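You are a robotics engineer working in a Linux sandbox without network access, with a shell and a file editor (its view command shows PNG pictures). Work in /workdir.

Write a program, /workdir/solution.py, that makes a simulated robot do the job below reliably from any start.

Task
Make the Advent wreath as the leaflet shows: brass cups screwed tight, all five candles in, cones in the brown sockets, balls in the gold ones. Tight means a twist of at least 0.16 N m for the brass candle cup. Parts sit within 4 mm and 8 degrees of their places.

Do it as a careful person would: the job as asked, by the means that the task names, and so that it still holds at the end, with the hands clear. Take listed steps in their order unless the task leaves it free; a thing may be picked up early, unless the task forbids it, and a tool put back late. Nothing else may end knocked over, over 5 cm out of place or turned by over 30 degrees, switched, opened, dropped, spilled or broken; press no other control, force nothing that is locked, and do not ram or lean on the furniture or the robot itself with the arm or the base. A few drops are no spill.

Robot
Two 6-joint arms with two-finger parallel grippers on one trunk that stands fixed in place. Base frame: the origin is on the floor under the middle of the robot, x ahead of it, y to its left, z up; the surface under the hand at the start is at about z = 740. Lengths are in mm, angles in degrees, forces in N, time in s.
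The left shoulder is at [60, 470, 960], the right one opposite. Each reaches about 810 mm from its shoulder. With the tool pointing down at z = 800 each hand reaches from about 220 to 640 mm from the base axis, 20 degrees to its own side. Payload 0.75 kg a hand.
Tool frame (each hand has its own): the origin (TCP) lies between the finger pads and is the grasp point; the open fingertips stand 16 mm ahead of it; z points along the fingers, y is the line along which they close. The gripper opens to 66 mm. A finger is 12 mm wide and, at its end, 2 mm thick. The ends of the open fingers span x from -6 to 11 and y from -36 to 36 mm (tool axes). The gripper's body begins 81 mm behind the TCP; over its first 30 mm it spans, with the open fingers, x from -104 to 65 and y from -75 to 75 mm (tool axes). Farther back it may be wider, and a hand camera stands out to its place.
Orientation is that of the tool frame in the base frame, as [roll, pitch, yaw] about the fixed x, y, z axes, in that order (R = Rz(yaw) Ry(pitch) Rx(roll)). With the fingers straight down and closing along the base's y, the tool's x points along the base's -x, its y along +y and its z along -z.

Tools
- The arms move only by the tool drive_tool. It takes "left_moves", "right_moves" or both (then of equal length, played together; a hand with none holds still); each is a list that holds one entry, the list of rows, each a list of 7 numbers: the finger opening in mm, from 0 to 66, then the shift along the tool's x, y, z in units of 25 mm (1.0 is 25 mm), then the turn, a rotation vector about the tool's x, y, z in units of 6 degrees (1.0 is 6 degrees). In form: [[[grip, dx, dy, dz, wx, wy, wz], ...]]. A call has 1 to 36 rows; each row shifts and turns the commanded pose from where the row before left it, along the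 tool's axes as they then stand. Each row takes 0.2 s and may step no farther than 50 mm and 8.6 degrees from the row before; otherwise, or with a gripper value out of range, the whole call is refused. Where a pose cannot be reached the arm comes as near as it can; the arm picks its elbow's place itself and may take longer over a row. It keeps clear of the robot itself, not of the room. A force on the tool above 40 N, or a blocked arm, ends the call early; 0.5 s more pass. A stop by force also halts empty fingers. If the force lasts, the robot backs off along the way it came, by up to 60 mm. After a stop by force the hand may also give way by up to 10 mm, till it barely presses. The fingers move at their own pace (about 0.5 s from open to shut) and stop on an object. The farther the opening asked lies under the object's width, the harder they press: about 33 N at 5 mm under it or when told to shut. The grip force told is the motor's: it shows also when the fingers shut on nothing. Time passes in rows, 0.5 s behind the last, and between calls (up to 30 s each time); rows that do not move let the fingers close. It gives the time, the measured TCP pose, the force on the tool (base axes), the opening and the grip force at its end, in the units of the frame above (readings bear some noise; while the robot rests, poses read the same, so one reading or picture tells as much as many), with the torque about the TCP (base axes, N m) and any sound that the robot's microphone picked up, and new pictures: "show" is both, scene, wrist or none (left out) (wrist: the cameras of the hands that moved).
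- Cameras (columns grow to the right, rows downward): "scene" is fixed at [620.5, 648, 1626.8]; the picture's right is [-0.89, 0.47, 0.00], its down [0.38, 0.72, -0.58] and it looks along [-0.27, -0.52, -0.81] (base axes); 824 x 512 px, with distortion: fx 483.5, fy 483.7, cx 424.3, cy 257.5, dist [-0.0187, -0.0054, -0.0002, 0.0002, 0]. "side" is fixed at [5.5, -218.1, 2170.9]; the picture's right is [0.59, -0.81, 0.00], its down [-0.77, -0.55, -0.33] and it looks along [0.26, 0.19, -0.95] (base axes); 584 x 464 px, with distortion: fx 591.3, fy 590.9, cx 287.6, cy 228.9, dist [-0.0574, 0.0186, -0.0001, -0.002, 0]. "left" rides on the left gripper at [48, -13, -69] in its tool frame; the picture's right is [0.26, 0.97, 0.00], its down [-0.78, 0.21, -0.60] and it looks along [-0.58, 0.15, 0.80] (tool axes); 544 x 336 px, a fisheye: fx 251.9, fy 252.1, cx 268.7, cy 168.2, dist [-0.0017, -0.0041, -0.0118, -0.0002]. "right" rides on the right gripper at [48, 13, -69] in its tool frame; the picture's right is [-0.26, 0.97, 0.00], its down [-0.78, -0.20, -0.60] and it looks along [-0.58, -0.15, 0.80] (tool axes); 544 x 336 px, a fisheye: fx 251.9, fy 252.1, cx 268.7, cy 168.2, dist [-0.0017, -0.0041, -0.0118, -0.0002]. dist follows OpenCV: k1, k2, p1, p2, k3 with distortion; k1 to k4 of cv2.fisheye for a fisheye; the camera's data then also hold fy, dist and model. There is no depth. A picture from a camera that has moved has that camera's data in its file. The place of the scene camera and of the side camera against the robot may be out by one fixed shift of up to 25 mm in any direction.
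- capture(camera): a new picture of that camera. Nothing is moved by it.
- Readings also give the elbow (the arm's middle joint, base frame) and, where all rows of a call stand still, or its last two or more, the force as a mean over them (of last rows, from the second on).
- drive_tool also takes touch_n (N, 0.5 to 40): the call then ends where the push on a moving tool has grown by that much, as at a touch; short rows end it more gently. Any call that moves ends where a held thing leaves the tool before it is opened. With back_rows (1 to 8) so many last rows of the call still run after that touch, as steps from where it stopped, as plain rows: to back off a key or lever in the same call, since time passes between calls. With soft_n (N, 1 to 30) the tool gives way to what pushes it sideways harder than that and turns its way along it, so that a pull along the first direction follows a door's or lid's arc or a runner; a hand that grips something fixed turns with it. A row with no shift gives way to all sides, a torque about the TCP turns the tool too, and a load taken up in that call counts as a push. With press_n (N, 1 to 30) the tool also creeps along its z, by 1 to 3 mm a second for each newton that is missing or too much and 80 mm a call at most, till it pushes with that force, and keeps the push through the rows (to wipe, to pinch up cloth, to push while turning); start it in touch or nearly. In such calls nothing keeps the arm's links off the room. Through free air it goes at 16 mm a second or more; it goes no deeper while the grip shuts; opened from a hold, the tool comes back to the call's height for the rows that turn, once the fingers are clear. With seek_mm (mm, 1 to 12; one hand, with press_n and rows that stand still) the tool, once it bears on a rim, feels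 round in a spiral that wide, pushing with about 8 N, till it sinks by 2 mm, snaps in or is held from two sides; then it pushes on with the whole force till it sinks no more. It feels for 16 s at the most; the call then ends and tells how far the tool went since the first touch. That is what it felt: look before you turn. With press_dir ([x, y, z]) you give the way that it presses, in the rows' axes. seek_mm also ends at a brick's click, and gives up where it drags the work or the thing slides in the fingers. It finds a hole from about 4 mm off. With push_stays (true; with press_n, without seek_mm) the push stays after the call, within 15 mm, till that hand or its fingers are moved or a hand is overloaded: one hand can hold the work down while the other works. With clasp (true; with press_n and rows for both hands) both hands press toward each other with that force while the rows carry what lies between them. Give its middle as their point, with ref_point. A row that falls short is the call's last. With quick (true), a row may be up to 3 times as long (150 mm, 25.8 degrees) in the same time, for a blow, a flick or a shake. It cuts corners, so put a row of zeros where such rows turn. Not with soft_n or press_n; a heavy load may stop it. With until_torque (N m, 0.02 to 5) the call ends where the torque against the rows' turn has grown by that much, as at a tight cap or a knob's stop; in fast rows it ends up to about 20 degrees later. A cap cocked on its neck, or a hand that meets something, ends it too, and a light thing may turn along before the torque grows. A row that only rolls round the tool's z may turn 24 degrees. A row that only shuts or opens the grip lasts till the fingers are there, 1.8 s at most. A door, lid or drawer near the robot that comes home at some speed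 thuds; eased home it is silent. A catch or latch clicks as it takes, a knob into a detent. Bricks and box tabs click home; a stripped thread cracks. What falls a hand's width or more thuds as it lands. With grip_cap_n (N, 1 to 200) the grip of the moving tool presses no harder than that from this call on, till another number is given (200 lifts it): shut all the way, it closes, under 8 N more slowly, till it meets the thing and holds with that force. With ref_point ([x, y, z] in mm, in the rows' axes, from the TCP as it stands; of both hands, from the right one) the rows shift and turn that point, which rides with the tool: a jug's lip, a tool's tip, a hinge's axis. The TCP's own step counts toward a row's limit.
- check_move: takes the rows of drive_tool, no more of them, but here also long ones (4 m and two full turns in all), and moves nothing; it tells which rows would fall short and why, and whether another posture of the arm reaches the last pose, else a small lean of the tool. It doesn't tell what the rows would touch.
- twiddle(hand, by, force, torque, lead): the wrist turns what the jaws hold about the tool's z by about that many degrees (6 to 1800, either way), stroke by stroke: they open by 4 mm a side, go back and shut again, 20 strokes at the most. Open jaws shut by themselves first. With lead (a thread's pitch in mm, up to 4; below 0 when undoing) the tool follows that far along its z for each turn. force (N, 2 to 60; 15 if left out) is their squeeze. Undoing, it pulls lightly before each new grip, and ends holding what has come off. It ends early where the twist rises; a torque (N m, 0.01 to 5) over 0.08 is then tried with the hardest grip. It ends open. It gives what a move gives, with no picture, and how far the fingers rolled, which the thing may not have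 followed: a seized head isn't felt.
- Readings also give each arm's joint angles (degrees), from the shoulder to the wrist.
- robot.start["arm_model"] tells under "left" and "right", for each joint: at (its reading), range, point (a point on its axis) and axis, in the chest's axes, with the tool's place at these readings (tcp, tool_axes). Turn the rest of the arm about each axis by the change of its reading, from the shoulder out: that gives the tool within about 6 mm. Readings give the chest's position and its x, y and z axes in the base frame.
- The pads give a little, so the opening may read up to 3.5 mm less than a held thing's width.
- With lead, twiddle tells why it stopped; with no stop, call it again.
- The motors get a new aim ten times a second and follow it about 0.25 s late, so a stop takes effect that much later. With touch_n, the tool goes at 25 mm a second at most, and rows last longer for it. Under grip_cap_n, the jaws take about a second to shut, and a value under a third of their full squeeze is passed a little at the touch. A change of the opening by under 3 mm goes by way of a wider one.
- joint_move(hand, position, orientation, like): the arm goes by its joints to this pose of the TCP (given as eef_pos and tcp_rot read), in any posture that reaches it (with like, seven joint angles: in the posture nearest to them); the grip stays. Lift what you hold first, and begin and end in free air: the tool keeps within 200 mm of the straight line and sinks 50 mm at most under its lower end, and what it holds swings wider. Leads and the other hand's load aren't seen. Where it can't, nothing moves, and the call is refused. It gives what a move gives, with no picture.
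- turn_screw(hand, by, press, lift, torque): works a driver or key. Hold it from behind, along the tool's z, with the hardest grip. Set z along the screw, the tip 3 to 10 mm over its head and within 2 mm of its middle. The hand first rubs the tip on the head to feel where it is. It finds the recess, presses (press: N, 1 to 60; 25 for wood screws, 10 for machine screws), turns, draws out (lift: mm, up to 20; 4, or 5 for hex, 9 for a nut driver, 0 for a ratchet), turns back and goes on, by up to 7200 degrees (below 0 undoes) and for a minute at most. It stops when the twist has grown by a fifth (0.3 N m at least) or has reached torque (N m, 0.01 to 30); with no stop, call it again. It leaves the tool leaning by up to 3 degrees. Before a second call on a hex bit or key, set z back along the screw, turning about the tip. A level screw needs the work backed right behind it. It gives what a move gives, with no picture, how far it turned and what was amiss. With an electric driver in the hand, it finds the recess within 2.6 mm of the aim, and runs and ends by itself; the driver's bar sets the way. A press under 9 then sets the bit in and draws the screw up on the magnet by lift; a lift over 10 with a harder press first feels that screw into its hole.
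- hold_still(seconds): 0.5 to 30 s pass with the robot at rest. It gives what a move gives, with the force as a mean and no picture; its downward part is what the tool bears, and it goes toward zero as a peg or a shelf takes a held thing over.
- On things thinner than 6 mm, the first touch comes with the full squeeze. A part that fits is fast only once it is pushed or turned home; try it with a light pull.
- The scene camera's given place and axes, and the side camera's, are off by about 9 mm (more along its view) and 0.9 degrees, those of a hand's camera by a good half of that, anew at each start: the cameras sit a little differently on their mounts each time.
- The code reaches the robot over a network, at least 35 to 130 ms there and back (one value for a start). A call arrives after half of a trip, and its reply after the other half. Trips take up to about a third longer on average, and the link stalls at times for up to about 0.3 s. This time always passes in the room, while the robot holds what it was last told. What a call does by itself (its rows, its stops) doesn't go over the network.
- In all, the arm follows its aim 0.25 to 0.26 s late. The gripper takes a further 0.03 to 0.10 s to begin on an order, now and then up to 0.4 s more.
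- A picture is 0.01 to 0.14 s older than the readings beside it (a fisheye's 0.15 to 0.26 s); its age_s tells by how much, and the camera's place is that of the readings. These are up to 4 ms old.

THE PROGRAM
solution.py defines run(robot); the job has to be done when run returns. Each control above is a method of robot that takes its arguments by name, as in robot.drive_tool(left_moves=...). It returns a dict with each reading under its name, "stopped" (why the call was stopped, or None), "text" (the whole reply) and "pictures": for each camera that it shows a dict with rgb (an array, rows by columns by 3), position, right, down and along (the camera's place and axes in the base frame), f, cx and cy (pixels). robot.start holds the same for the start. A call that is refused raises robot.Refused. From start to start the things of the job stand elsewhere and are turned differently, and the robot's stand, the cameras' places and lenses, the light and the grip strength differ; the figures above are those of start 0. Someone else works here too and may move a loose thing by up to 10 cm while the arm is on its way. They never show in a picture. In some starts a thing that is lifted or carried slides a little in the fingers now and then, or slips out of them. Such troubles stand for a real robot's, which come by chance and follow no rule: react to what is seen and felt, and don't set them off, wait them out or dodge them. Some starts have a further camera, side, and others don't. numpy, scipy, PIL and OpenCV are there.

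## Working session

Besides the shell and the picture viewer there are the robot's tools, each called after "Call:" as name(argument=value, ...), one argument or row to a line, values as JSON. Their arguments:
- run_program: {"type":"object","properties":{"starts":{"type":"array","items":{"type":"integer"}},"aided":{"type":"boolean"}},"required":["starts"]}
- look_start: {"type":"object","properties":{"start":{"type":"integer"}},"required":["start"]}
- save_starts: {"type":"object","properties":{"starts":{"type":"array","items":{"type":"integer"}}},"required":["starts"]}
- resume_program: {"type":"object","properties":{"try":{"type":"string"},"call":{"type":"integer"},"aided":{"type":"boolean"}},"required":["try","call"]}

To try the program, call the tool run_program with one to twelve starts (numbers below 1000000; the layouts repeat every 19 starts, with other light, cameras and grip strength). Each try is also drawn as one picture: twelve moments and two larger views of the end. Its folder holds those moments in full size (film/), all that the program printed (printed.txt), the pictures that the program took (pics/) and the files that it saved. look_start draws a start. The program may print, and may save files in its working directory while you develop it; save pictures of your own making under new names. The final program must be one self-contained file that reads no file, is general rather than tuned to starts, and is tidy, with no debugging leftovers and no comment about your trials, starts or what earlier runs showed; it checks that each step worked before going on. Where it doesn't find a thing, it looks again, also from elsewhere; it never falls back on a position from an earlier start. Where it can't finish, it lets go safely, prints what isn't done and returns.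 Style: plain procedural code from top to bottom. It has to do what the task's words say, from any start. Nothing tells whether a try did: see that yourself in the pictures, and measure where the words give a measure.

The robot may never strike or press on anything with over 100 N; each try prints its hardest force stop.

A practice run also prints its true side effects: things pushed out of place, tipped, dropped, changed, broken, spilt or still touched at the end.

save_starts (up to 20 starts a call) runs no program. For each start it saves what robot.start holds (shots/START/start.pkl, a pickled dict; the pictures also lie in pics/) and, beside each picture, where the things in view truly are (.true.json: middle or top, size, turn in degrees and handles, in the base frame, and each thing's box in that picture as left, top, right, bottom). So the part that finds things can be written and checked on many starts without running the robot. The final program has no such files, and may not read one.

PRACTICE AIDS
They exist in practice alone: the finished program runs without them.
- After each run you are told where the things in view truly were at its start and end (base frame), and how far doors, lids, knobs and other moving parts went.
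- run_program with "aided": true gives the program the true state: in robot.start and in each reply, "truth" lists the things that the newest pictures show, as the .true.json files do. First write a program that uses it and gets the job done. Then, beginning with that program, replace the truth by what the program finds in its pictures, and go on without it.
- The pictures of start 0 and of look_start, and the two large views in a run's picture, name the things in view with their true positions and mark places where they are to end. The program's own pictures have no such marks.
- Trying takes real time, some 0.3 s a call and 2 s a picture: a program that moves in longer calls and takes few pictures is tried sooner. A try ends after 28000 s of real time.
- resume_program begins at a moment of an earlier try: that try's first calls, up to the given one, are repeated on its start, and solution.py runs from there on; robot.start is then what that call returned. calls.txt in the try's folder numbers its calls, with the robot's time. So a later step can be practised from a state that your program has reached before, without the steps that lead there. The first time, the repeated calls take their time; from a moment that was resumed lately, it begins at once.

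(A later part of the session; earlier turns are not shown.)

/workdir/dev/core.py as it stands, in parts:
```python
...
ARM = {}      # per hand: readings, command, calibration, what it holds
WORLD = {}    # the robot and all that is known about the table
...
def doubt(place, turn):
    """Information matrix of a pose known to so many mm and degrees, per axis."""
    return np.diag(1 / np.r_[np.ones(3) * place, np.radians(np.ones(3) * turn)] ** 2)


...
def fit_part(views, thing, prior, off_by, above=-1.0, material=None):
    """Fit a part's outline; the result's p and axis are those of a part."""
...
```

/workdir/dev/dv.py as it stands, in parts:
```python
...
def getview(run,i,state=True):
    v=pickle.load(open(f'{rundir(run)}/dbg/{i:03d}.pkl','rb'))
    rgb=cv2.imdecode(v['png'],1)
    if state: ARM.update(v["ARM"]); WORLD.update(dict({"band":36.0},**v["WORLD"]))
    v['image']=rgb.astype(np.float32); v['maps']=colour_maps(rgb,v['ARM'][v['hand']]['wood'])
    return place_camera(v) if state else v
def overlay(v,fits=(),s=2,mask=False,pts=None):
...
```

Call:
run_program(
  starts=[149,150,151,152,160,161,162,163,164,165],
  aided=true,
)

```text
start 149: the program ran to its end; ended at 2168 s after 1496 calls; force stops 0; side effects: none; picture: runs/025_start149/film.png
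truly, at the start (base frame, mm): fir wreath ring middle [427.0, -62.0, 759.0], turned -92.0 degrees; red candle middle [525.0, -294.0, 821.0], turned -93.0 degrees; pine cone pick middle [297.0, 155.0, 775.0], turned -175.0 degrees; gold ball pick middle [414.0, 149.0, 774.0], turned 21.0 degrees; red candle middle [522.0, -350.0, 821.0], turned -93.0 degrees; pine cone pick middle [502.0, 153.0, 775.0], turned -51.0 degrees; gold ball pick middle [618.0, 285.0, 773.0], turned 178.0 degrees; red candle middle [518.0, -406.0, 821.0], turned -93.0 degrees; pine cone pick middle [419.0, 422.0, 775.0], turned -113.0 degrees; gold ball pick middle [598.0, 158.0, 774.0], turned -100.0 degrees; red candle middle [515.0, -462.0, 821.0], turned -93.0 degrees; pine cone pick middle [297.0, 433.0, 775.0], turned 92.0 degrees; gold ball pick middle [495.0, 405.0, 774.0], turned 21.0 degrees; white pillar candle middle [430.0, -307.0, 790.0], turned -14.0 degrees; brass candle cup middle [293.0, -437.0, 758.0], turned -146.0 degrees; brass candle cup middle [245.0, -363.0, 758.0], turned 56.0 degrees
truly, at the end (base frame, mm): fir wreath ring middle [426.0, -63.0, 759.0], turned -92.0 degrees; red candle middle [525.0, -294.0, 821.0], turned -93.0 degrees; pine cone pick middle [540.0, -99.0, 795.0], turned -174.0 degrees; gold ball pick middle [453.0, -179.0, 793.0], turned -51.0 degrees; red candle middle [522.0, -350.0, 821.0], turned -93.0 degrees; pine cone pick middle [308.0, -28.0, 795.0], turned -38.0 degrees; gold ball pick middle [546.0, -35.0, 794.0], turned 146.0 degrees; red candle middle [518.0, -406.0, 821.0], turned -93.0 degrees; pine cone pick middle [389.0, -181.0, 795.0], turned 166.0 degrees; gold ball pick middle [390.0, -106.0, 769.0], turned -172.0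 degrees; red candle middle [515.0, -462.0, 821.0], turned -93.0 degrees; pine cone pick middle [460.0, 54.0, 795.0], turned -4.0 degrees; gold ball pick middle [305.0, -91.0, 793.0], turned 38.0 degrees; white pillar candle middle [430.0, -307.0, 790.0], turned -14.0 degrees; brass candle cup middle [293.0, -437.0, 758.0], turned -146.0 degrees; brass candle cup middle [245.0, -363.0, 758.0], turned 56.0 degrees
Trouble: the cone cannot be brought to a place
Trouble: the ball does not sit right
Trouble: the ball does not sit right
Trouble: no loose ball is within reach
Trouble: no loose ball is within reach
Trouble: no loose ball is within reach
Trouble: no loose ball is within reach
Trouble: no loose ball is within reach
Not done: brass cups screwed tight (4 missing)
Not done: pillar candle in the dish (1 missing)
Not done: balls in the gold sockets (1 missing)
Not done: red candles in the cups (4 missing)

start 150: the program ran to its end; ended at 2714 s after 1811 calls; force stops 0; side effects: none; picture: runs/025_start150/film.png
truly, at the start (base frame, mm): fir wreath ring middle [439.0, -51.0, 759.0], turned -91.0 degrees; red candle middle [525.0, -271.0, 821.0], turned -90.0 degrees; pine cone pick middle [484.0, 210.0, 775.0], turned -121.0 degrees; gold ball pick middle [224.0, 193.0, 774.0], turned 97.0 degrees; red candle middle [525.0, -327.0, 821.0], turned -90.0 degrees; pine cone pick middle [402.0, 173.0, 775.0], turned -23.0 degrees; gold ball pick middle [662.0, 300.0, 773.0], turned 78.0 degrees; red candle middle [525.0, -383.0, 821.0], turned -90.0 degrees; pine cone pick middle [580.0, 168.0, 775.0], turned 95.0 degrees; gold ball pick middle [396.0, 409.0, 774.0], turned 47.0 degrees; red candle middle [525.0, -439.0, 821.0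], turned -90.0 degrees; pine cone pick middle [330.0, 451.0, 775.0], turned 107.0 degrees; gold ball pick middle [586.0, 246.0, 774.0], turned -122.0 degrees; white pillar candle middle [402.0, -498.0, 790.0], turned -7.0 degrees; brass candle cup middle [355.0, -272.0, 758.0], turned 70.0 degrees; brass candle cup middle [281.0, -308.0, 758.0], turned -143.0 degrees
truly, at the end (base frame, mm): fir wreath ring middle [436.0, -50.0, 759.0], turned -92.0 degrees; red candle middle [525.0, -271.0, 821.0], turned -90.0 degrees; pine cone pick middle [553.0, -85.0, 795.0], turned 55.0 degrees; gold ball pick middle [317.0, -77.0, 793.0], turned -64.0 degrees; red candle middle [525.0, -327.0, 821.0], turned -90.0 degrees; pine cone pick middle [360.0, 197.0, 760.0], turned -23.0 degrees; gold ball pick middle [463.0, -168.0, 793.0], turned -20.0 degrees; red candle middle [525.0, -383.0, 821.0], turned -90.0 degrees; pine cone pick middle [641.0, -157.0, 760.0], turned -88.0 degrees; gold ball pick middle [612.0, -5.0, 760.0], turned -75.0 degrees; red candle middle [525.0, -439.0, 821.0], turned -90.0 degrees; pine cone pick middle [472.0, 70.0, 795.0], turned 0.0 degrees; gold ball pick middle [556.0, -20.0, 793.0], turned -143.0 degrees; white pillar candle middle [402.0, -498.0, 790.0], turned -7.0 degrees; brass candle cup middle [355.0, -272.0, 758.0], turned 70.0 degrees; brass candle cup middle [281.0, -308.0, 758.0], turned -143.0 degrees
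Trouble: the cone does not sit right
Trouble: the cone does not sit right
Trouble: the cone does not sit right
Trouble: the stem of the held cone does not show
Trouble: a cone is not where it was thought to be
Trouble: no loose cone is within reach
Trouble: no loose cone is within reach
Trouble: the stem of the held ball does not show
Trouble: the ball does not sit right
Trouble: no loose ball is within reach
Trouble: no loose ball is within reach
Trouble: no loose ball is within reach
Trouble: no loose ball is within reach
Trouble: no loose ball is within reach
Not done: brass cups screwed tight (4 missing)
Not done: pillar candle in the dish (1 missing)
Not done: cones in the brown sockets (2 missing)
Not done: balls in the gold sockets (1 missing)
Not done: red candles in the cups (4 missing)

start 151: the program ran to its end; ended at 1643 s after 1201 calls; force stops 0; side effects: none; picture: runs/025_start151/film.png
truly, at the start (base frame, mm): fir wreath ring middle [417.0, -66.0, 759.0], turned -92.0 degrees; red candle middle [525.0, -286.0, 821.0], turned -93.0 degrees; pine cone pick middle [292.0, 159.0, 775.0], turned -174.0 degrees; gold ball pick middle [421.0, 166.0, 774.0], turned -22.0 degrees; red candle middle [522.0, -342.0, 821.0], turned -93.0 degrees; pine cone pick middle [547.0, 409.0, 775.0], turned -99.0 degrees; gold ball pick middle [269.0, 418.0, 773.0], turned 81.0 degrees; red candle middle [519.0, -398.0, 821.0], turned -93.0 degrees; pine cone pick middle [486.0, 423.0, 775.0], turned -19.0 degrees; gold ball pick middle [613.0, 357.0, 774.0], turned -59.0 degrees; red candle middle [515.0, -454.0, 821.0], turned -93.0 degrees; pine cone pick middle [648.0, 231.0, 775.0], turned -62.0 degrees; gold ball pick middle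 [494.0, 173.0, 774.0], turned 93.0 degrees; white pillar candle middle [439.0, -413.0, 790.0], turned 99.0 degrees; brass candle cup middle [399.0, -496.0, 758.0], turned -72.0 degrees; brass candle cup middle [429.0, -273.0, 758.0], turned 81.0 degrees
truly, at the end (base frame, mm): fir wreath ring middle [417.0, -66.0, 759.0], turned -92.0 degrees; red candle middle [525.0, -286.0, 821.0], turned -93.0 degrees; pine cone pick middle [535.0, -100.0, 795.0], turned -178.0 degrees; gold ball pick middle [297.0, -92.0, 794.0], turned -95.0 degrees; red candle middle [522.0, -342.0, 821.0], turned -93.0 degrees; pine cone pick middle [299.0, -28.0, 795.0], turned 158.0 degrees; gold ball pick middle [492.0, -51.0, 760.0], turned 50.0 degrees; red candle middle [519.0, -398.0, 821.0], turned -93.0 degrees; pine cone pick middle [453.0, 50.0, 795.0], turned -120.0 degrees; gold ball pick middle [446.0, -185.0, 793.0], turned 159.0 degrees; red candle middle [515.0, -454.0, 821.0], turned -93.0 degrees; pine cone pick middle [382.0, -185.0, 795.0], turned -134.0 degrees; gold ball pick middle [536.0, -40.0, 794.0], turned 8.0 degrees; white pillar candle middle [439.0, -413.0, 790.0], turned 99.0 degrees; brass candle cup middle [399.0, -496.0, 758.0], turned -72.0 degrees; brass candle cup middle [429.0, -273.0, 758.0], turned 81.0 degrees
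Trouble: the stem of the held ball does not show
Trouble: the stem of the held ball does not show
Trouble: the stem of the held ball does not show
Trouble: the stem of the held ball does not show
Trouble: the ball does not sit right
Trouble: no loose ball is within reach
Trouble: no loose ball is within reach
Not done: brass cups screwed tight (4 missing)
Not done: pillar candle in the dish (1 missing)
Not done: balls in the gold sockets (1 missing)
Not done: red candles in the cups (4 missing)

start 152: the program ran to its end; ended at 1385 s after 911 calls; force stops 0; side effects: none; picture: runs/025_start152/film.png
truly, at the start (base frame, mm): fir wreath ring middle [392.0, 12.0, 759.0], turned -179.0 degrees; red candle middle [484.0, -238.0, 821.0], turned -89.0 degrees; pine cone pick middle [226.0, 222.0, 775.0], turned 143.0 degrees; gold ball pick middle [571.0, 417.0, 774.0], turned 174.0 degrees; red candle middle [484.0, -294.0, 821.0], turned -89.0 degrees; pine cone pick middle [267.0, 460.0, 775.0], turned 140.0 degrees; gold ball pick middle [470.0, 220.0, 773.0], turned 137.0 degrees; red candle middle [485.0, -350.0, 821.0], turned -89.0 degrees; pine cone pick middle [430.0, 461.0, 775.0], turned 76.0 degrees; gold ball pick middle [491.0, 511.0, 774.0], turned 16.0 degrees; red candle middle [485.0, -406.0, 821.0], turned -89.0 degrees; pine cone pick middle [351.0, 249.0, 775.0], turned -166.0 degrees; gold ball pick middle [586.0, 323.0, 774.0], turned 10.0 degrees; white pillar candle middle [379.0, -416.0, 790.0], turned 177.0 degrees; brass candle cup middle [407.0, -284.0, 758.0], turned 174.0 degrees; brass candle cup middle [213.0, -312.0, 758.0], turned 160.0 degrees
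truly, at the end (base frame, mm): fir wreath ring middle [394.0, 10.0, 759.0], turned -178.0 degrees; red candle middle [484.0, -238.0, 821.0], turned -89.0 degrees; pine cone pick middle [366.0, -109.0, 795.0], turned -149.0 degrees; gold ball pick middle [418.0, -144.0, 771.0], turned 126.0 degrees; red candle middle [484.0, -294.0, 821.0], turned -89.0 degrees; pine cone pick middle [424.0, 128.0, 795.0], turned 162.0 degrees; gold ball pick middle [424.0, -41.0, 771.0], turned -101.0 degrees; red candle middle [485.0, -350.0, 821.0], turned -89.0 degrees; pine cone pick middle [513.0, -16.0, 795.0], turned 90.0 degrees; gold ball pick middle [429.0, -108.0, 793.0], turned -16.0 degrees; red candle middle [485.0, -406.0, 821.0], turned -89.0 degrees; pine cone pick middle [277.0, 38.0, 795.0], turned -177.0 degrees; gold ball pick middle [469.0, -7.0, 761.0], turned 84.0 degrees; white pillar candle middle [379.0, -416.0, 790.0], turned 177.0 degrees; brass candle cup middle [407.0, -284.0, 758.0], turned 174.0 degrees; brass candle cup middle [213.0, -312.0, 758.0], turned 160.0 degrees
Trouble: the ball does not sit right
Trouble: the ball does not sit right
Trouble: the ball does not sit right
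Trouble: no loose ball is within reach
Trouble: no loose ball is within reach
Trouble: no loose ball is within reach
Trouble: no loose ball is within reach
Not done: brass cups screwed tight (4 missing)
Not done: pillar candle in the dish (1 missing)
Not done: balls in the gold sockets (3 missing)
Not done: red candles in the cups (4 missing)

start 160: the program ran to its end; ended at 1316 s after 1039 calls; force stops 0; side effects: none; picture: runs/025_start160/film.png
truly, at the start (base frame, mm): fir wreath ring middle [377.0, -67.0, 759.0], turned -90.0 degrees; red candle middle [525.0, -271.0, 821.0], turned -90.0 degrees; pine cone pick middle [234.0, 389.0, 775.0], turned 148.0 degrees; gold ball pick middle [624.0, 426.0, 774.0], turned -113.0 degrees; red candle middle [525.0, -327.0, 821.0], turned -90.0 degrees; pine cone pick middle [458.0, 396.0, 775.0], turned -101.0 degrees; gold ball pick middle [534.0, 206.0, 773.0], turned -117.0 degrees; red candle middle [525.0, -383.0, 821.0], turned -90.0 degrees; pine cone pick middle [395.0, 421.0, 775.0], turned 50.0 degrees; gold ball pick middle [642.0, 154.0, 774.0], turned 179.0 degrees; red candle middle [525.0, -439.0, 821.0], turned -90.0 degrees; pine cone pick middle [384.0, 145.0, 775.0], turned 155.0 degrees; gold ball pick middle [688.0, 268.0, 774.0], turned -109.0 degrees; white pillar candle middle [251.0, -561.0, 790.0], turned 75.0 degrees; brass candle cup middle [426.0, -454.0, 758.0], turned 15.0 degrees; brass candle cup middle [326.0, -470.0, 758.0], turned -108.0 degrees
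truly, at the end (base frame, mm): fir wreath ring middle [387.0, -64.0, 759.0], turned -80.0 degrees; red candle middle [316.0, -164.0, 850.0], turned -64.0 degrees; pine cone pick middle [399.0, 56.0, 795.0], turned -134.0 degrees; gold ball pick middle [438.0, -175.0, 793.0], turned -166.0 degrees; red candle middle [287.0, 6.0, 850.0], turned -73.0 degrees; pine cone pick middle [508.0, -75.0, 795.0], turned 146.0 degrees; gold ball pick middle [336.0, 45.0, 794.0], turned -144.0 degrees; red candle middle [486.0, -135.0, 850.0], turned -94.0 degrees; pine cone pick middle [265.0, -53.0, 795.0], turned 65.0 degrees; gold ball pick middle [277.0, -114.0, 794.0], turned 139.0 degrees; red candle middle [457.0, 35.0, 850.0], turned -103.0 degrees; pine cone pick middle [376.0, -186.0, 795.0], turned 110.0 degrees; gold ball pick middle [497.0, -13.0, 793.0], turned -139.0 degrees; white pillar candle middle [386.0, -64.0, 801.0], turned 150.0 degrees; brass candle cup middle [486.0, -135.0, 780.0], turned 47.0 degrees; brass candle cup middle [457.0, 35.0, 780.0], turned -4.0 degrees

start 161: the program ran to its end; ended at 2429 s after 1915 calls; force stops 0; side effects: none; picture: runs/025_start161/film.png
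truly, at the start (base frame, mm): fir wreath ring middle [398.0, -10.0, 759.0], turned -91.0 degrees; red candle middle [459.0, -242.0, 821.0], turned -94.0 degrees; pine cone pick middle [494.0, 189.0, 775.0], turned -68.0 degrees; gold ball pick middle [278.0, 249.0, 774.0], turned 14.0 degrees; red candle middle [455.0, -298.0, 821.0], turned -94.0 degrees; pine cone pick middle [257.0, 398.0, 775.0], turned -135.0 degrees; gold ball pick middle [427.0, 213.0, 773.0], turned 60.0 degrees; red candle middle [451.0, -354.0, 821.0], turned -94.0 degrees; pine cone pick middle [338.0, 232.0, 775.0], turned 34.0 degrees; gold ball pick middle [462.0, 416.0, 774.0], turned -97.0 degrees; red candle middle [448.0, -410.0, 821.0], turned -94.0 degrees; pine cone pick middle [599.0, 395.0, 775.0], turned 31.0 degrees; gold ball pick middle [496.0, 303.0, 774.0], turned 116.0 degrees; white pillar candle middle [223.0, -459.0, 790.0], turned 106.0 degrees; brass candle cup middle [367.0, -366.0, 758.0], turned 120.0 degrees; brass candle cup middle [331.0, -510.0, 758.0], turned -84.0 degrees
truly, at the end (base frame, mm): fir wreath ring middle [409.0, -5.0, 759.0], turned -95.0 degrees; red candle middle [316.0, -85.0, 850.0], turned -67.0 degrees; pine cone pick middle [368.0, -119.0, 795.0], turned 172.0 degrees; gold ball pick middle [389.0, 114.0, 793.0], turned -32.0 degrees; red candle middle [488.0, -98.0, 850.0], turned -93.0 degrees; pine cone pick middle [295.0, 38.0, 795.0], turned -131.0 degrees; gold ball pick middle [431.0, -128.0, 793.0], turned -35.0 degrees; red candle middle [330.0, 88.0, 850.0], turned -78.0 degrees; pine cone pick middle [449.0, 110.0, 795.0], turned 121.0 degrees; gold ball pick middle [531.0, 17.0, 793.0], turned -75.0 degrees;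 red candle middle [502.0, 74.0, 850.0], turned -106.0 degrees; pine cone pick middle [524.0, -49.0, 795.0], turned 27.0 degrees; gold ball pick middle [289.0, -27.0, 793.0], turned 29.0 degrees; white pillar candle middle [410.0, -5.0, 801.0], turned 17.0 degrees; brass candle cup middle [330.0, 88.0, 780.0], turned -105.0 degrees; brass candle cup middle [502.0, 74.0, 780.0], turned -134.0 degrees
Trouble: the cup did not go into its place
Trouble: the candle does not sit right
Trouble: the candle does not sit right
Trouble: the candle does not sit right

start 162: the program ran to its end; ended at 1470 s after 1083 calls; force stops 0; side effects: none; picture: runs/025_start162/film.png
truly, at the start (base frame, mm): fir wreath ring middle [355.0, -9.0, 759.0], turned -90.0 degrees; red candle middle [502.0, -232.0, 821.0], turned -79.0 degrees; pine cone pick middle [540.0, 200.0, 775.0], turned -126.0 degrees; gold ball pick middle [243.0, 270.0, 779.0], turned -85.0 degrees; red candle middle [513.0, -287.0, 821.0], turned -79.0 degrees; pine cone pick middle [321.0, 472.0, 775.0], turned -119.0 degrees; gold ball pick middle [272.0, 189.0, 773.0], turned 86.0 degrees; red candle middle [523.0, -342.0, 821.0], turned -79.0 degrees; pine cone pick middle [387.0, 396.0, 775.0], turned -20.0 degrees; gold ball pick middle [453.0, 204.0, 774.0], turned -12.0 degrees; red candle middle [533.0, -397.0, 821.0], turned -79.0 degrees; pine cone pick middle [530.0, 302.0, 775.0], turned -154.0 degrees; gold ball pick middle [513.0, 439.0, 774.0], turned -112.0 degrees; white pillar candle middle [206.0, -407.0, 790.0], turned -9.0 degrees; brass candle cup middle [242.0, -242.0, 758.0], turned -102.0 degrees; brass candle cup middle [308.0, -446.0, 758.0], turned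 152.0 degrees
truly, at the end (base frame, mm): fir wreath ring middle [361.0, -4.0, 759.0], turned -93.0 degrees; red candle middle [270.0, -86.0, 850.0], turned -47.0 degrees; pine cone pick middle [475.0, -39.0, 795.0], turned 168.0 degrees; gold ball pick middle [337.0, 116.0, 794.0], turned 14.0 degrees; red candle middle [442.0, -94.0, 850.0], turned -87.0 degrees; pine cone pick middle [400.0, 111.0, 795.0], turned 105.0 degrees; gold ball pick middle [387.0, -123.0, 793.0], turned 102.0 degrees; red candle middle [279.0, 87.0, 850.0], turned -71.0 degrees; pine cone pick middle [244.0, 34.0, 795.0], turned 140.0 degrees; gold ball pick middle [481.0, 21.0, 794.0], turned -68.0 degrees; red candle middle [451.0, 78.0, 850.0], turned -52.0 degrees; pine cone pick middle [323.0, -118.0, 795.0], turned 114.0 degrees; gold ball pick middle [241.0, -31.0, 794.0], turned 124.0 degrees; white pillar candle middle [361.0, -3.0, 801.0], turned 55.0 degrees; brass candle cup middle [279.0, 87.0, 780.0], turned 122.0 degrees; brass candle cup middle [451.0, 78.0, 780.0], turned 115.0 degrees
Trouble: a part slipped out of the right hand

start 163: the program ran to its end; ended at 1271 s after 969 calls; force stops 0; side effects: none; picture: runs/025_start163/film.png
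truly, at the start (base frame, mm): fir wreath ring middle [364.0, -113.0, 759.0], turned -88.0 degrees; red candle middle [472.0, -328.0, 821.0], turned -89.0 degrees; pine cone pick middle [200.0, 88.0, 775.0], turned -107.0 degrees; gold ball pick middle [352.0, 100.0, 774.0], turned -136.0 degrees; red candle middle [473.0, -384.0, 821.0], turned -89.0 degrees; pine cone pick middle [340.0, 371.0, 775.0], turned 152.0 degrees; gold ball pick middle [578.0, 292.0, 773.0], turned -11.0 degrees; red candle middle [474.0, -440.0, 821.0], turned -89.0 degrees; pine cone pick middle [372.0, 300.0, 775.0], turned 102.0 degrees; gold ball pick middle [502.0, 325.0, 774.0], turned -88.0 degrees; red candle middle [476.0, -496.0, 821.0], turned -89.0 degrees; pine cone pick middle [451.0, 261.0, 781.0], turned -89.0 degrees; gold ball pick middle [553.0, 174.0, 774.0], turned -24.0 degrees; white pillar candle middle [371.0, -494.0, 790.0], turned -132.0 degrees; brass candle cup middle [592.0, -481.0, 758.0], turned 70.0 degrees; brass candle cup middle [291.0, -359.0, 758.0], turned -87.0 degrees
truly, at the end (base frame, mm): fir wreath ring middle [364.0, -112.0, 759.0], turned -89.0 degrees; red candle middle [279.0, -200.0, 850.0], turned -56.0 degrees; pine cone pick middle [337.0, -230.0, 795.0], turned -176.0 degrees; gold ball pick middle [398.0, -230.0, 793.0], turned -120.0 degrees; red candle middle [452.0, -198.0, 850.0], turned -97.0 degrees; pine cone pick middle [485.0, -143.0, 795.0], turned 173.0 degrees; gold ball pick middle [247.0, -146.0, 793.0], turned -79.0 degrees; red candle middle [277.0, -28.0, 850.0], turned -74.0 degrees; pine cone pick middle [246.0, -82.0, 795.0], turned -75.0 degrees; gold ball pick middle [331.0, 5.0, 793.0], turned -85.0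 degrees; red candle middle [449.0, -25.0, 850.0], turned -87.0 degrees; pine cone pick middle [394.0, 5.0, 795.0], turned -57.0 degrees; gold ball pick middle [482.0, -79.0, 793.0], turned -33.0 degrees; white pillar candle middle [364.0, -113.0, 801.0], turned -81.0 degrees; brass candle cup middle [277.0, -27.0, 780.0], turned 139.0 degrees; brass candle cup middle [452.0, -197.0, 780.0], turned -40.0 degrees

start 164: the program ran to its end; ended at 1698 s after 1246 calls; force stops 0; side effects: none; picture: runs/025_start164/film.png
truly, at the start (base frame, mm): fir wreath ring middle [435.0, -65.0, 759.0], turned -88.0 degrees; red candle middle [525.0, -320.0, 821.0], turned -85.0 degrees; pine cone pick middle [590.0, 358.0, 775.0], turned -74.0 degrees; gold ball pick middle [270.0, 138.0, 774.0], turned 172.0 degrees; red candle middle [530.0, -376.0, 821.0], turned -85.0 degrees; pine cone pick middle [381.0, 426.0, 775.0], turned 40.0 degrees; gold ball pick middle [530.0, 144.0, 773.0], turned 170.0 degrees; red candle middle [534.0, -432.0, 821.0], turned -85.0 degrees; pine cone pick middle [649.0, 250.0, 775.0], turned 12.0 degrees; gold ball pick middle [301.0, 421.0, 774.0], turned -14.0 degrees; red candle middle [539.0, -488.0, 821.0], turned -85.0 degrees; pine cone pick middle [653.0, 327.0, 775.0], turned -136.0 degrees; gold ball pick middle [353.0, 161.0, 774.0], turned -138.0 degrees; white pillar candle middle [302.0, -492.0, 790.0], turned 26.0 degrees; brass candle cup middle [428.0, -455.0, 758.0], turned -61.0 degrees; brass candle cup middle [395.0, -282.0, 758.0], turned -84.0 degrees
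truly, at the end (base frame, mm): fir wreath ring middle [438.0, -62.0, 759.0], turned -70.0 degrees; red candle middle [525.0, -320.0, 821.0], turned -86.0 degrees; pine cone pick middle [447.0, -185.0, 795.0], turned -83.0 degrees; gold ball pick middle [506.0, -161.0, 794.0], turned 136.0 degrees; red candle middle [385.0, -173.0, 850.0], turned -99.0 degrees; pine cone pick middle [428.0, 60.0, 795.0], turned 75.0 degrees; gold ball pick middle [537.0, 7.0, 794.0], turned -169.0 degrees; red candle middle [328.0, -10.0, 850.0], turned -75.0 degrees; pine cone pick middle [561.0, -54.0, 795.0], turned -30.0 degrees; gold ball pick middle [371.0, 38.0, 793.0], turned 13.0 degrees; red candle middle [547.0, -115.0, 850.0], turned -79.0 degrees; pine cone pick middle [316.0, -72.0, 795.0], turned 173.0 degrees; gold ball pick middle [339.0, -131.0, 794.0], turned -98.0 degrees; white pillar candle middle [438.0, -62.0, 801.0], turned 78.0 degrees; brass candle cup middle [385.0, -173.0, 780.0], turned 51.0 degrees; brass candle cup middle [328.0, -10.0, 780.0], turned -17.0 degrees
Trouble: a part slipped out of the right hand
Trouble: the fingers did not close well on a cup
Trouble: no loose cup is within reach
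Trouble: no loose cup is within reach
Trouble: no loose cup is within reach
Trouble: no loose cup is within reach
Trouble: no loose cup is within reach
Not done: brass cups screwed tight (1 missing)
Not done: red candles in the cups (1 missing)

start 165: the program ran to its end; ended at 1403 s after 1039 calls; force stops 0; side effects: none; picture: runs/025_start165/film.png
truly, at the start (base frame, mm): fir wreath ring middle [386.0, -63.0, 759.0], turned -92.0 degrees; red candle middle [526.0, -273.0, 821.0], turned -81.0 degrees; pine cone pick middle [288.0, 158.0, 775.0], turned -29.0 degrees; gold ball pick middle [386.0, 418.0, 774.0], turned 90.0 degrees; red candle middle [535.0, -329.0, 821.0], turned -81.0 degrees; pine cone pick middle [575.0, 423.0, 775.0], turned -137.0 degrees; gold ball pick middle [571.0, 264.0, 773.0], turned 87.0 degrees; red candle middle [543.0, -384.0, 821.0], turned -81.0 degrees; pine cone pick middle [579.0, 197.0, 775.0], turned -130.0 degrees; gold ball pick middle [467.0, 427.0, 774.0], turned -29.0 degrees; red candle middle [551.0, -439.0, 821.0], turned -81.0 degrees; pine cone pick middle [449.0, 148.0, 775.0], turned -10.0 degrees; gold ball pick middle [348.0, 149.0, 774.0], turned 93.0 degrees; white pillar candle middle [332.0, -401.0, 790.0], turned 76.0 degrees; brass candle cup middle [309.0, -589.0, 758.0], turned -29.0 degrees; brass candle cup middle [412.0, -393.0, 758.0], turned 88.0 degrees
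truly, at the end (base frame, mm): fir wreath ring middle [397.0, -61.0, 759.0], turned -82.0 degrees; red candle middle [471.0, 36.0, 850.0], turned -38.0 degrees; pine cone pick middle [382.0, -181.0, 795.0], turned -103.0 degrees; gold ball pick middle [351.0, 50.0, 793.0], turned 120.0 degrees; red candle middle [495.0, -135.0, 850.0], turned -15.0 degrees; pine cone pick middle [277.0, -47.0, 795.0], turned -170.0 degrees; gold ball pick middle [508.0, -12.0, 793.0], turned 107.0 degrees; red candle middle [300.0, 12.0, 850.0], turned 18.0 degrees; pine cone pick middle [516.0, -77.0, 795.0], turned -130.0 degrees; gold ball pick middle [285.0, -112.0, 793.0], turned -32.0 degrees; red candle middle [324.0, -159.0, 850.0], turned -33.0 degrees; pine cone pick middle [410.0, 59.0, 795.0], turned 40.0 degrees; gold ball pick middle [446.0, -173.0, 793.0], turned 20.0 degrees; white pillar candle middle [397.0, -61.0, 801.0], turned 112.0 degrees; brass candle cup middle [324.0, -159.0, 780.0], turned 53.0 degrees; brass candle cup middle [300.0, 12.0, 780.0], turned 157.0 degrees
Trouble: a part slipped out of the right hand
```

```bash
cd /workdir/dev; ./lg2 025_start164 100 700 "pick right cup|pick left cup|right locate cup|TROUB|part cup|surveyed|gripped|set down|held cup|tight " 170 | awk '/no loose/{n++} n<3' | tail -42; grep -E "left the tool" ../runs/025_start164/replies.txt | cut -c1-300
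```

```text
c170 #51 right held cup [n85 s0.96 p[397.5 -289. 785.9]] [85, 82] [-1.61 0. 35.91] [-1.73 0.1 36.13] [0.02 0.01 -1. ] 27.20
c173 #52 right held cup [n66 s0.74 p[359.3 37.9 802.7]] [66, 79, 79] [-1.73 0.1 36.13] [-1.73 0.1 36.13] [0.02 0.01 -1. ] 27.20
c177 #53 right held cup [n53 s0.60 p[348.7 17.1 777.6]] [53, 64, 68] [-1.73 0.1 36.13] [-1.73 0.1 36.13] [0.02 0.01 -1. ] 27.20
c184 #54 right held cup [n75 s0.84 p[349.3 15.6 765.2]] [75, 74, 78] [-1.73 0.1 36.13] [-1.73 0.1 36.13] [0.02 0.01 -1. ] 27.20
c192 #56 right locate cup [n98 s0.91 p[349.1 15.6 766. ]] [349.62 16.16 762. ] [-0. 0.01 1. ]
c196 #57 right locate cup [n119 s0.84 p[348.7 15.3 767.2]] [349.14 15.56 766.02] [-0.02 -0.02 1. ]
c223 tight 1065.26
c225 pick right cup [426.06 -456.47 739.75] [0. 0. 1.] None 0
c229 #59 right locate cup [n104 s0.98 p[426.4 -456.6 742.4]] [426.06 -456.47 739.75] [-0. 0. 1.]
c232 #60 right locate cup [n143 s0.98 p[426.4 -456.5 742.8]] [426.43 -456.56 742.44] [-0.01 0. 1. ]
c234 gripped 27.30 30.90
c237 #61 right held cup [n85 s0.93 p[428.3 -455.4 788.3]] [85, 84] [0.26 -0. 34.18] [-0.13 -0.03 34.16] [0.01 0.01 -1. ] 27.30
c240 #62 right held cup [n54 s0.59 p[367.2 -133.8 799.5]] [54, 57, 66] [-0.13 -0.03 34.16] [-0.13 -0.03 34.16] [0.01 0.01 -1. ] 27.30
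c244 #63 right held cup [n85 s0.93 p[351.1 -157.9 776.8]] [85, 89, 91] [-0.13 -0.03 34.16] [-0.13 -0.03 34.16] [0.01 0.01 -1. ] 27.30
c249 #64 right held cup [n81 s0.89 p[351.9 -157. 766.2]] [81, 81, 84] [-0.13 -0.03 34.16] [-0.13 -0.03 34.16] [0.01 0.01 -1. ] 27.30
c257 #66 right locate cup [n86 s0.81 p[352. -157.1 764.9]] [352.12 -157.02 762. ] [0.01 -0. 1. ]
c260 #67 right locate cup [n141 s0.96 p[351.5 -157.2 767. ]] [351.98 -157.09 764.93] [-0.03 -0.02 1. ]
c286 tight 1064.81
c288 pick right cup [267.49 -323.31 739.85] [0. 0. 1.] None 0
c292 #69 right locate cup [n96 s0.94 p[267.2 -324.4 739.2]] [267.49 -323.31 739.85] [-0.01 -0. 1. ]
c295 #70 right locate cup [n136 s0.91 p[267.2 -324.2 741. ]] [267.2 -324.38 739.15] [-0.01 -0. 1. ]
c297 gripped 27.50 30.90
c300 #71 right held cup [n92 s0.98 p[267.4 -322.5 787.4]] [92, 92] [0.46 0. 33.98] [0.69 0.14 33.73] [0.01 0. -1. ] 27.50
c303 #72 right held cup [n77 s0.80 p[534.9 -133.7 802.7]] [77, 80, 80] [0.69 0.14 33.73] [0.69 0.14 33.73] [0.01 0. -1. ] 27.50
c307 #73 right held cup [n78 s0.84 p[523.2 -153.8 778.9]] [78, 84, 85] [0.69 0.14 33.73] [0.69 0.14 33.73] [0.01 0. -1. ] 27.10
c314 #74 right held cup [n76 s0.82 p[522.9 -154.6 767.1]] [76, 79, 79] [0.69 0.14 33.73] [0.69 0.14 33.73] [0.01 0. -1. ] 27.10
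c322 #76 right locate cup [n89 s0.82 p[522.9 -153.7 765.9]] [523.31 -154.03 762. ] [0.02 0.01 1. ]
c326 #77 right locate cup [n126 s0.89 p[522.5 -154.5 767.9]] [522.88 -153.71 765.92] [-0.01 -0.02 1. ]
c352 tight 1066.49
c393 pick right cup [751.87 -336.96 740.08] [0. 0. 1.] None 40
c396 #85 right locate cup [n116 s0.89 p[755.8 -334.3 742.5]] [751.87 -336.96 740.08] [-0. -0. 1.]
c400 #86 right locate cup [n139 s0.78 p[756.1 -334.4 743.6]] [755.83 -334.32 742.46] [0. -0. 1.]
c402 gripped 0.00 23.50
c402 TROUBLE the fingers did not close well on a cup
c450 part cup [798.53 -313.39 740.09] [0. 0. 1.] 0.82 0.48
c450 #100 surveyed
c450 TROUBLE no loose cup is within reach
c496 part cup [795.7 -314.04 740.18] [0. 0. 1.] 0.80 0.71
c496 #114 surveyed
c496 TROUBLE no loose cup is within reach
c542 part cup [796.85 -315.41 740.09] [0. 0. 1.] 0.91 0.51
c542 #128 surveyed
c112 t162.4 drive_tool right {'right_moves': 2} pos[395.4, -283.4, 821.0] F[1.9, 1.8, 0.1] T[-0.04, 0.1, 0.02] g0.2/22.0 stopped in row 2 (right hand): the held thing left the tool; the commanded pose is now the measured one ['stopped in row 2 (right hand): the held thing left the tool; the commande
```

```bash
cd /workdir/dev; ./lg2 025_start164 100 165 "pick |locate cup|TROUB|part cup|gripped" 170; grep -E "^c(109|11[0-4]|39[5-9]|40[0-4]) " ../runs/025_start164/replies.txt | cut -c1-200; ./lg2 025_start164 393 403 "miss|follow" 150; python3 dv.py 025_start164 2 1.5 85 86
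```

```text
c103 part cup [426.31 -456.71 739.52] [0. 0. 1.] 0.83 0.93
c103 part cup [394.08 -285.96 739.89] [0. 0. 1.] 0.76 0.78
c103 part cup [267.52 -323.12 739.51] [0. 0. 1.] 0.64 0.49
c103 part cup [747.01 -337.2 740. ] [0. 0. 1.] 0.67 0.47
c103 pick right cup [394.08 -285.96 739.89] [0. 0. 1.] None 0
c106 #33 right locate cup [n102 s0.95 p[394.8 -284.9 741.4]] [394.08 -285.96 739.89] [-0. 0. 1.]
c109 #34 right locate cup [n136 s0.93 p[394.5 -285.2 741.8]] [394.83 -284.91 741.4 ] [-0.01 -0. 1. ]
c110 gripped 27.60 30.90
c112 TROUBLE a part slipped out of the right hand
c160 part cup [396.32 -292.2 739.87] [0. 0. 1.] 0.82 0.94
c160 part cup [426.06 -456.47 739.75] [0. 0. 1.] 0.72 0.79
c160 part cup [267.49 -323.31 739.85] [0. 0. 1.] 0.67 0.63
c160 part cup [751.87 -336.96 740.08] [0. 0. 1.] 0.88 0.52
c160 pick right cup [396.32 -292.2 739.87] [0. 0. 1.] None 0
c163 #49 right locate cup [n101 s0.96 p[397. -291.3 741.7]] [396.32 -292.2 739.87] [-0. 0. 1.]
c110 t160.0 drive_tool right {'right_moves': 4} pos[393.9, -284.1, 775.9] F[1.6, 0.6, -0.6] T[-0.06, 0.08, 0.01] g27.6/30.9  
c111 t161.4 drive_tool right {'right_moves': 4} pos[394.1, -283.7, 820.7] F[0.6, 0.3, -3.5] T[-0.02, -0.11, -0.03] g0.2/0.0  
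c112 t162.4 drive_tool right {'right_moves': 2} pos[395.4, -283.4, 821.0] F[1.9, 1.8, 0.1] T[-0.04, 0.1, 0.02] g0.2/22.0 stopped in row 2 (right hand): the held thing left the tool; the commanded pose
c113 t163.2 joint_move left {'position': [244.68978502057774, 403.1750164119825, 1033.245084706492], 'like': [20.7, -30.1, 0.0, 123.9, -0.8, 88.1, 0.6], 'orientation': [179.27958415021212, -1.21930761
c114 t164.2 drive_tool right {'right_moves': 2} pos[395.0, -283.4, 821.4] F[0.4, 0.2, -3.0] T[0.06, -0.07, 0.02] g13.9/0.1  
c395 t593.3 drive_tool right {'right_moves': 2} pos[722.3, -348.5, 799.5] F[-5.2, -0.6, -0.5] T[-0.02, -0.05, 0.03] g50.0/0.1  
c397 t594.2 drive_tool right {'right_moves': 1} pos[727.5, -340.2, 803.3] F[-7.8, -0.7, 1.5] T[0.02, -0.07, 0.0] g50.0/0.0  
c398 t595.5 drive_tool right {'right_moves': 3} pos[748.0, -330.3, 774.8] F[-10.3, -1.0, 2.4] T[-0.02, -0.09, 0.06] g50.0/0.0  
c399 t596.5 drive_tool right {'right_moves': 2} pos[748.0, -330.1, 775.0] F[-0.6, 0.1, 0.2] T[-0.02, 0.1, 0.01] g50.0/0.0  
c401 t597.4 drive_tool right {'right_moves': 1} pos[749.2, -330.2, 772.8] F[-7.3, -2.2, 1.8] T[-0.03, 0.02, 0.07] g50.0/0.0  
c402 t598.7 drive_tool right {'right_moves': 4} pos[749.1, -330.7, 772.2] F[3.1, 0.4, -0.7] T[0.01, 0.07, 0.01] g0.0/23.5  
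c403 t599.5 joint_move left {'position': [248.106414445466, 403.26171670923264, 1037.9405658074093], 'like': [20.3, -30.3, 0.0, 123.1, -0.8, 88.0, 0.2], 'orientation': [179.2808842206884, -0.069081411
c404 t600.4 drive_tool right {'right_moves': 2} pos[749.1, -331.0, 772.1] F[-1.2, -0.2, 0.7] T[0.02, -0.05, -0.01] g14.3/0.0  
c394 follow right [-0.45 -0.04 -0.19 -0.07 0.45 0.17] [-1. 1. 1. 1. -1. -1.] [0.07 -0.13 0.19 -0.05 -0.13 -0.08]
c397 follow right [0.07 0.07 -0.26 0.11 0.02 -0.3 ] [0. 0. -1. -0. 0. 0.] [-0.02 -0.13 0.15 -0.06 -0.04 -0.04]
c398 follow right [0. -0.13 0.17 0.34 -0.12 -0.61] [0. 1. -1. -1. 1. 1.] [-0.02 -0.13 0.1 -0.06 -0.04 -0.04]
c400 miss [2.09 -0.04 -2.25]
c401 miss [0.82 0.12 -0.03]
```

View /workdir/v/m1.png

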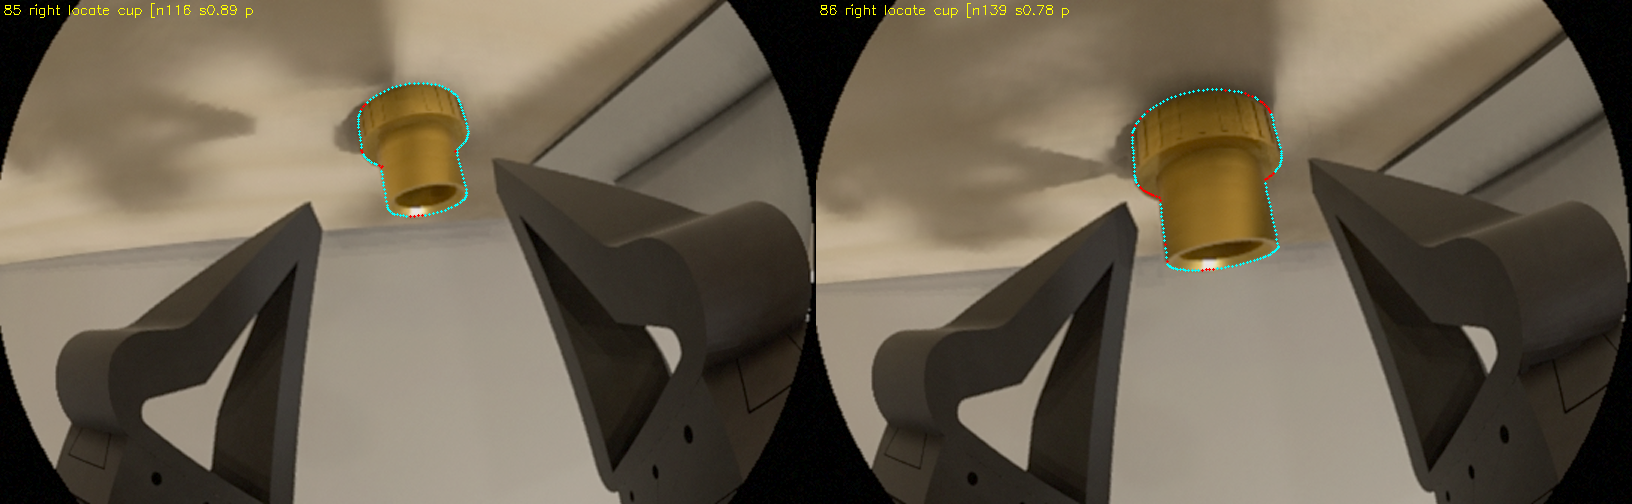

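```bash
cd /workdir/dev; sed -n 96,181p p4_ring.py; cat > f1.py <<'E'
from dv import *
import core
core.DEBUG=lambda *a:None
np.set_printoptions(suppress=True,precision=1,linewidth=200)
v=getview('025_start164',86); p,R=v['tool']; w=v['width']/2
pts=np.array([(x,s*w,z) for s in (1,-1) for x,z in [(9,16),(-2,16),(-6,5),(12,5),(-11,-8),(15,-8)]])
print('mount',ARM['right']['mount'][0],'cam',ARM['right']['camera'][0],np.degrees(ARM['right']['offset']),np.degrees(v['q']))
t=min(WORLD['things'],key=lambda t:np.linalg.norm(t['p']-p))
for pr in ([3,3,3],0.7),([8,8,8],5):
    f=fit_part([v],t,doubt(*pr),3); print(f['count'],f['share'],f['p'],f['axis']*57.3,'neck in tool',R.T@(f['p']+26*f['axis']-p))
im=overlay(v,[f],3,False,p+pts@R.T)
cv2.imwrite('/workdir/v/m1.png',im[150:800,400:1300])
E
python3 f1.py
```

```text
    return rot_z(np.arctan2(R[1, 0] - R[0, 1], R[0, 0] + R[1, 1]))


def solve_calibration():
    """Both arms' joint offsets and camera mounts, and the ring's pose, that explain all sightings of the ring."""
    ring_p, ring_R = WORLD["ring"]
    per_arm = np.r_[np.radians([2.0, 0.7, 0.7, 2.5, 2.5, 3.0]), [5.0] * 3, np.radians([0.6] * 3)]
    expected = np.r_[per_arm, per_arm, 50, 50, 0.2]

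    def unpack(y):
        x = y * expected
        arms = {hand: (e[:6], ARM[hand]["mount"][0] + e[6:9], from_vector(e[9:]) @ ARM[hand]["mount"][1])
                for hand, e in zip(SIDE, (x[:12], x[12:24]))}
        return arms, (np.array([ring_p[0] + x[24], ring_p[1] + x[25], TABLE]), rot_z(x[26]) @ ring_R)

    def misfit(y):
        arms, (p1, R1) = unpack(y)
        errors = [y]
        for hand, q, seen_p, seen_R, weight in WORLD["sightings"]:
            offset, camera_p, camera_R = arms[hand]
            p, R = forward(hand, q + offset)
            c, C = p + R @ camera_p, R @ camera_R
            turn = C @ seen_R @ R1.T
            errors.append(weight @ np.r_[c + C @ seen_p - p1, (turn - turn.T)[[2, 0, 1], [1, 2, 0]] / 2])
        return np.concatenate(errors)

    solved = least_squares(misfit, np.r_[WORLD["calibration"], 0, 0, 0], loss="soft_l1", f_scale=2.5, max_nfev=12).x
    WORLD["calibration"], WORLD["misfit"] = solved[:24], np.sqrt(np.mean(misfit(solved) ** 2))
    arms, WORLD["ring"] = unpack(solved)
    for hand, arm in ARM.items():
        arm["offset"], arm["camera"] = arms[hand][0], arms[hand][1:]
        arm["p"], arm["R"] = forward(hand, arm["q"] + arm["offset"])


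def sighting(view, found):
    """The ring's pose in the camera's frame, with a weight that allows for the arm's play."""
    lever = np.eye(6)
    lever[:3, 3:] = np.cross(np.eye(3), found["p"] - view["c"]).T
    covariance = np.linalg.inv(found["information"] + doubt(50, 20)) + lever @ np.linalg.inv(doubt(0.4, 0.12)) @ lever.T
    weight = np.linalg.cholesky(np.linalg.inv(covariance)).T
    return view["hand"], view["q"], (found["p"] - view["c"]) @ view["R"], view["R"].T @ found["R"], weight


def add_sighting(view, first):
    """Find the ring in a picture and improve the calibration with it."""
    found = None if first else fit([view], ring_edges, *WORLD["ring"], doubt(12, 3), (12, 8, 5, 3, 3))
    if found is None or found["share"] < 0.6:
        found = search_ring(view)
    if found is None:
        return False
    if not WORLD["sightings"]:
        set_ring(found["p"], found["R"])
    WORLD["sightings"].append(sighting(view, found))
    solve_calibration()
    hand = view["hand"]; DEBUG(hand, 'cal', view, found, np.degrees(ARM[hand]['offset']), ARM[hand]['camera'][0], WORLD['ring'][0], WORLD['misfit'])
    return True


def sight_ring(hand):
    """Look at the ring from several postures; returns how often it was seen."""
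    seen = 0
    # distance short of the ring's centre, height above the table, turn from the arm's bearing, pitch
    for back, height, turn, pitch in ((120, 230, 0, -8), (110, 190, 0, 0), (80, 170, -65, 0), (90, 145, -30, 20),
                                      (110, 140, 0, 35), (90, 145, 30, 20), (80, 170, 65, 0), (110, 140, 0, 0),
                                      (170, 250, -45 * SIDE[OTHER[hand]], -10)):
        centre = WORLD["ring"][0]
        yaw = bearing(hand, centre)
        R = pointing(yaw + turn, pitch)
        p = centre - back * radial(np.radians(yaw)) + height * UP
        while joints_for(hand, p + 15 * radial(np.radians(yaw)), R) is None and np.linalg.norm(p - centre) < 400:
            p = p - 10 * radial(np.radians(yaw))
        swing(hand, p, R)
        seen += add_sighting(look(hand), first=seen == 0)
    swing(hand, *parking(hand))
    return seen


def calibrate():
    """Solve for both arms' and cameras' errors; begin anew if the sightings do not agree."""
    swing("left", *parking("left"))
    for _ in range(3):
        WORLD.update(sightings=[], calibration=np.zeros(24))
        if min(sight_ring("right"), sight_ring("left")) >= 5 and WORLD["misfit"] < 3:
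            return
    raise Trouble("the ring was not seen well enough")

mount [ 48.1  12.7 -69.9] cam [ 49.6  12.9 -72. ] [-0.8 -0.2 -0.2  1.5  0.6 -2.1] [  8.4  65.2  44.9  20.3  33.1 -30.8]
135 0.7584269662921348 [ 755.9 -334.6  743.6] [-0.1 -0.3 57.3] neck in tool [ 0.3 -1.  10.7]
145 0.8146067415730337 [ 757.2 -334.3  744. ] [-4.2 -1.6 57.1] neck in tool [ 0.6 -1.  10.1]
```

View /workdir/v/m1.png

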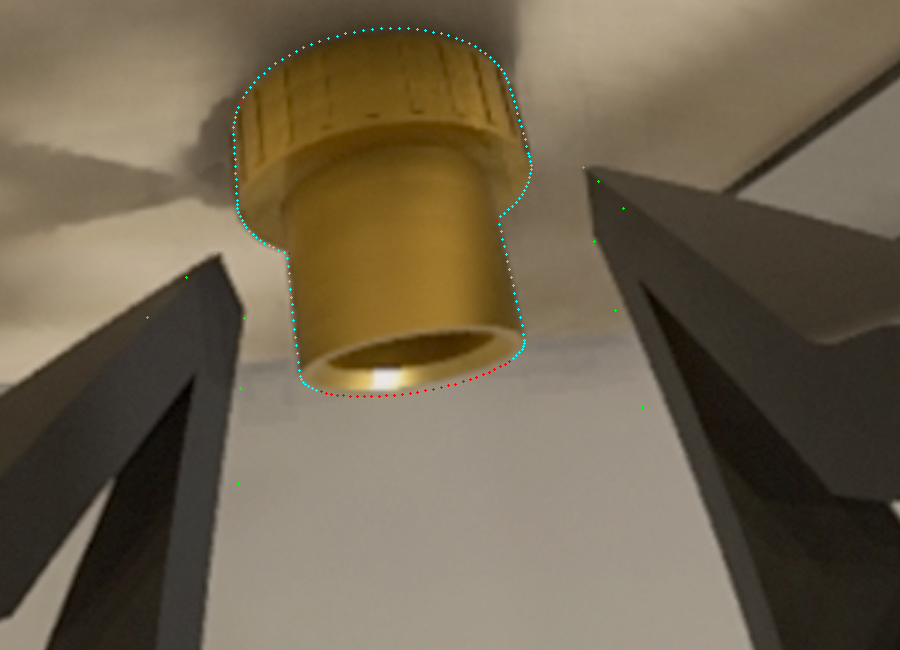

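```bash
cd /workdir/runs; python3 - <<'E'
import glob,re,collections
S=collections.defaultdict(list)
for d in sorted(glob.glob('0*')):
    if int(d[:3])<10: continue
    try: L=open(d+'/debug.txt').read().split('\n')
    except: continue
    cur=None
    for l in L:
        m=re.match(r'c(\d+) t\d+\s+pick (\w+) (\w+) \[(.*?)\] \[(.*?)\] (\w+) (-?\d+)',l)
        if m: cur=(m[3],'up' if float(m[5].split()[2])>0.95 else 'lying',int(m[7])); info=(d,m[1],m[4])
        m=re.search(r'gripped ([\d.]+) ([\d.]+)',l)
        if m and cur: S[cur].append((float(m[1]),info)); cur=None
for k in sorted(S):
    w=[x[0] for x in S[k]]; 
    if k[1]=='up' or k[0]=='cup': print(k,len(w),min(w),max(w),[x[1] for x in S[k] if x[0]<12][:4])
E
grep -h "cup" /dev/null; python3 - <<'E'
import glob,re
# farthest cups at first survey per layout
for d in sorted(glob.glob('/workdir/runs/0[12]*')):
    try: L=open(d+'/debug.txt').read().split('\n')
    except: continue
    s=int(d.split('start')[-1])
    if s%19!=12: continue
    print(d[-14:],[re.search(r'\[(.*?)\]',l)[1].split()[:2] for l in L if ' part cup' in l][:4])
E
```

```text
('ball', 'up', 20) 191 33.3 36.5 []
('ball', 'up', 30) 47 33.8 36.5 []
('ball', 'up', 40) 23 35.1 36.1 []
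('candle', 'up', 10) 183 15.5 16.7 []
('candle', 'up', 20) 177 15.7 16.7 []
('candle', 'up', 25) 4 16.0 16.4 []
('candle', 'up', 60) 7 16.0 16.5 []
('cone', 'up', 20) 199 30.0 31.9 []
('cone', 'up', 30) 82 30.2 32.0 []
('cone', 'up', 40) 20 30.1 31.5 []
('cup', 'lying', 75) 1 27.4 27.4 []
('cup', 'up', -20) 1 27.8 27.8 []
('cup', 'up', 0) 165 26.9 28.2 []
('cup', 'up', 12) 27 27.2 28.2 []
('cup', 'up', 24) 14 27.4 28.1 []
('cup', 'up', 40) 5 0.0 38.4 [('025_start164', '393', ' 751.87 -336.96  740.08')]
('pillar', 'up', 0) 62 48.5 49.4 []
('pillar', 'up', 10) 16 48.7 49.3 []
('pillar', 'up', 20) 5 48.8 49.5 []
ns/017_start12 [['427.39', '-456.25'], ['394.96', '-285.32'], ['755.3', '-336.39'], ['267.98', '-322.22']]
ns/019_start31 [['426.59', '-456.55'], ['393.91', '-285.3'], ['752.98', '-336.11'], ['267.08', '-322.88']]
s/020_start107 [['426.06', '-457.01'], ['394.41', '-285.69'], ['753.47', '-335.9'], ['267.12', '-323.3']]
s/024_start145 [['426.54', '-455.93'], ['394.49', '-284.79'], ['267.15', '-322.87'], ['747.44', '-336.14']]
s/025_start164 [['426.31', '-456.71'], ['394.08', '-285.96'], ['267.52', '-323.12'], ['747.01', '-337.2']]
```

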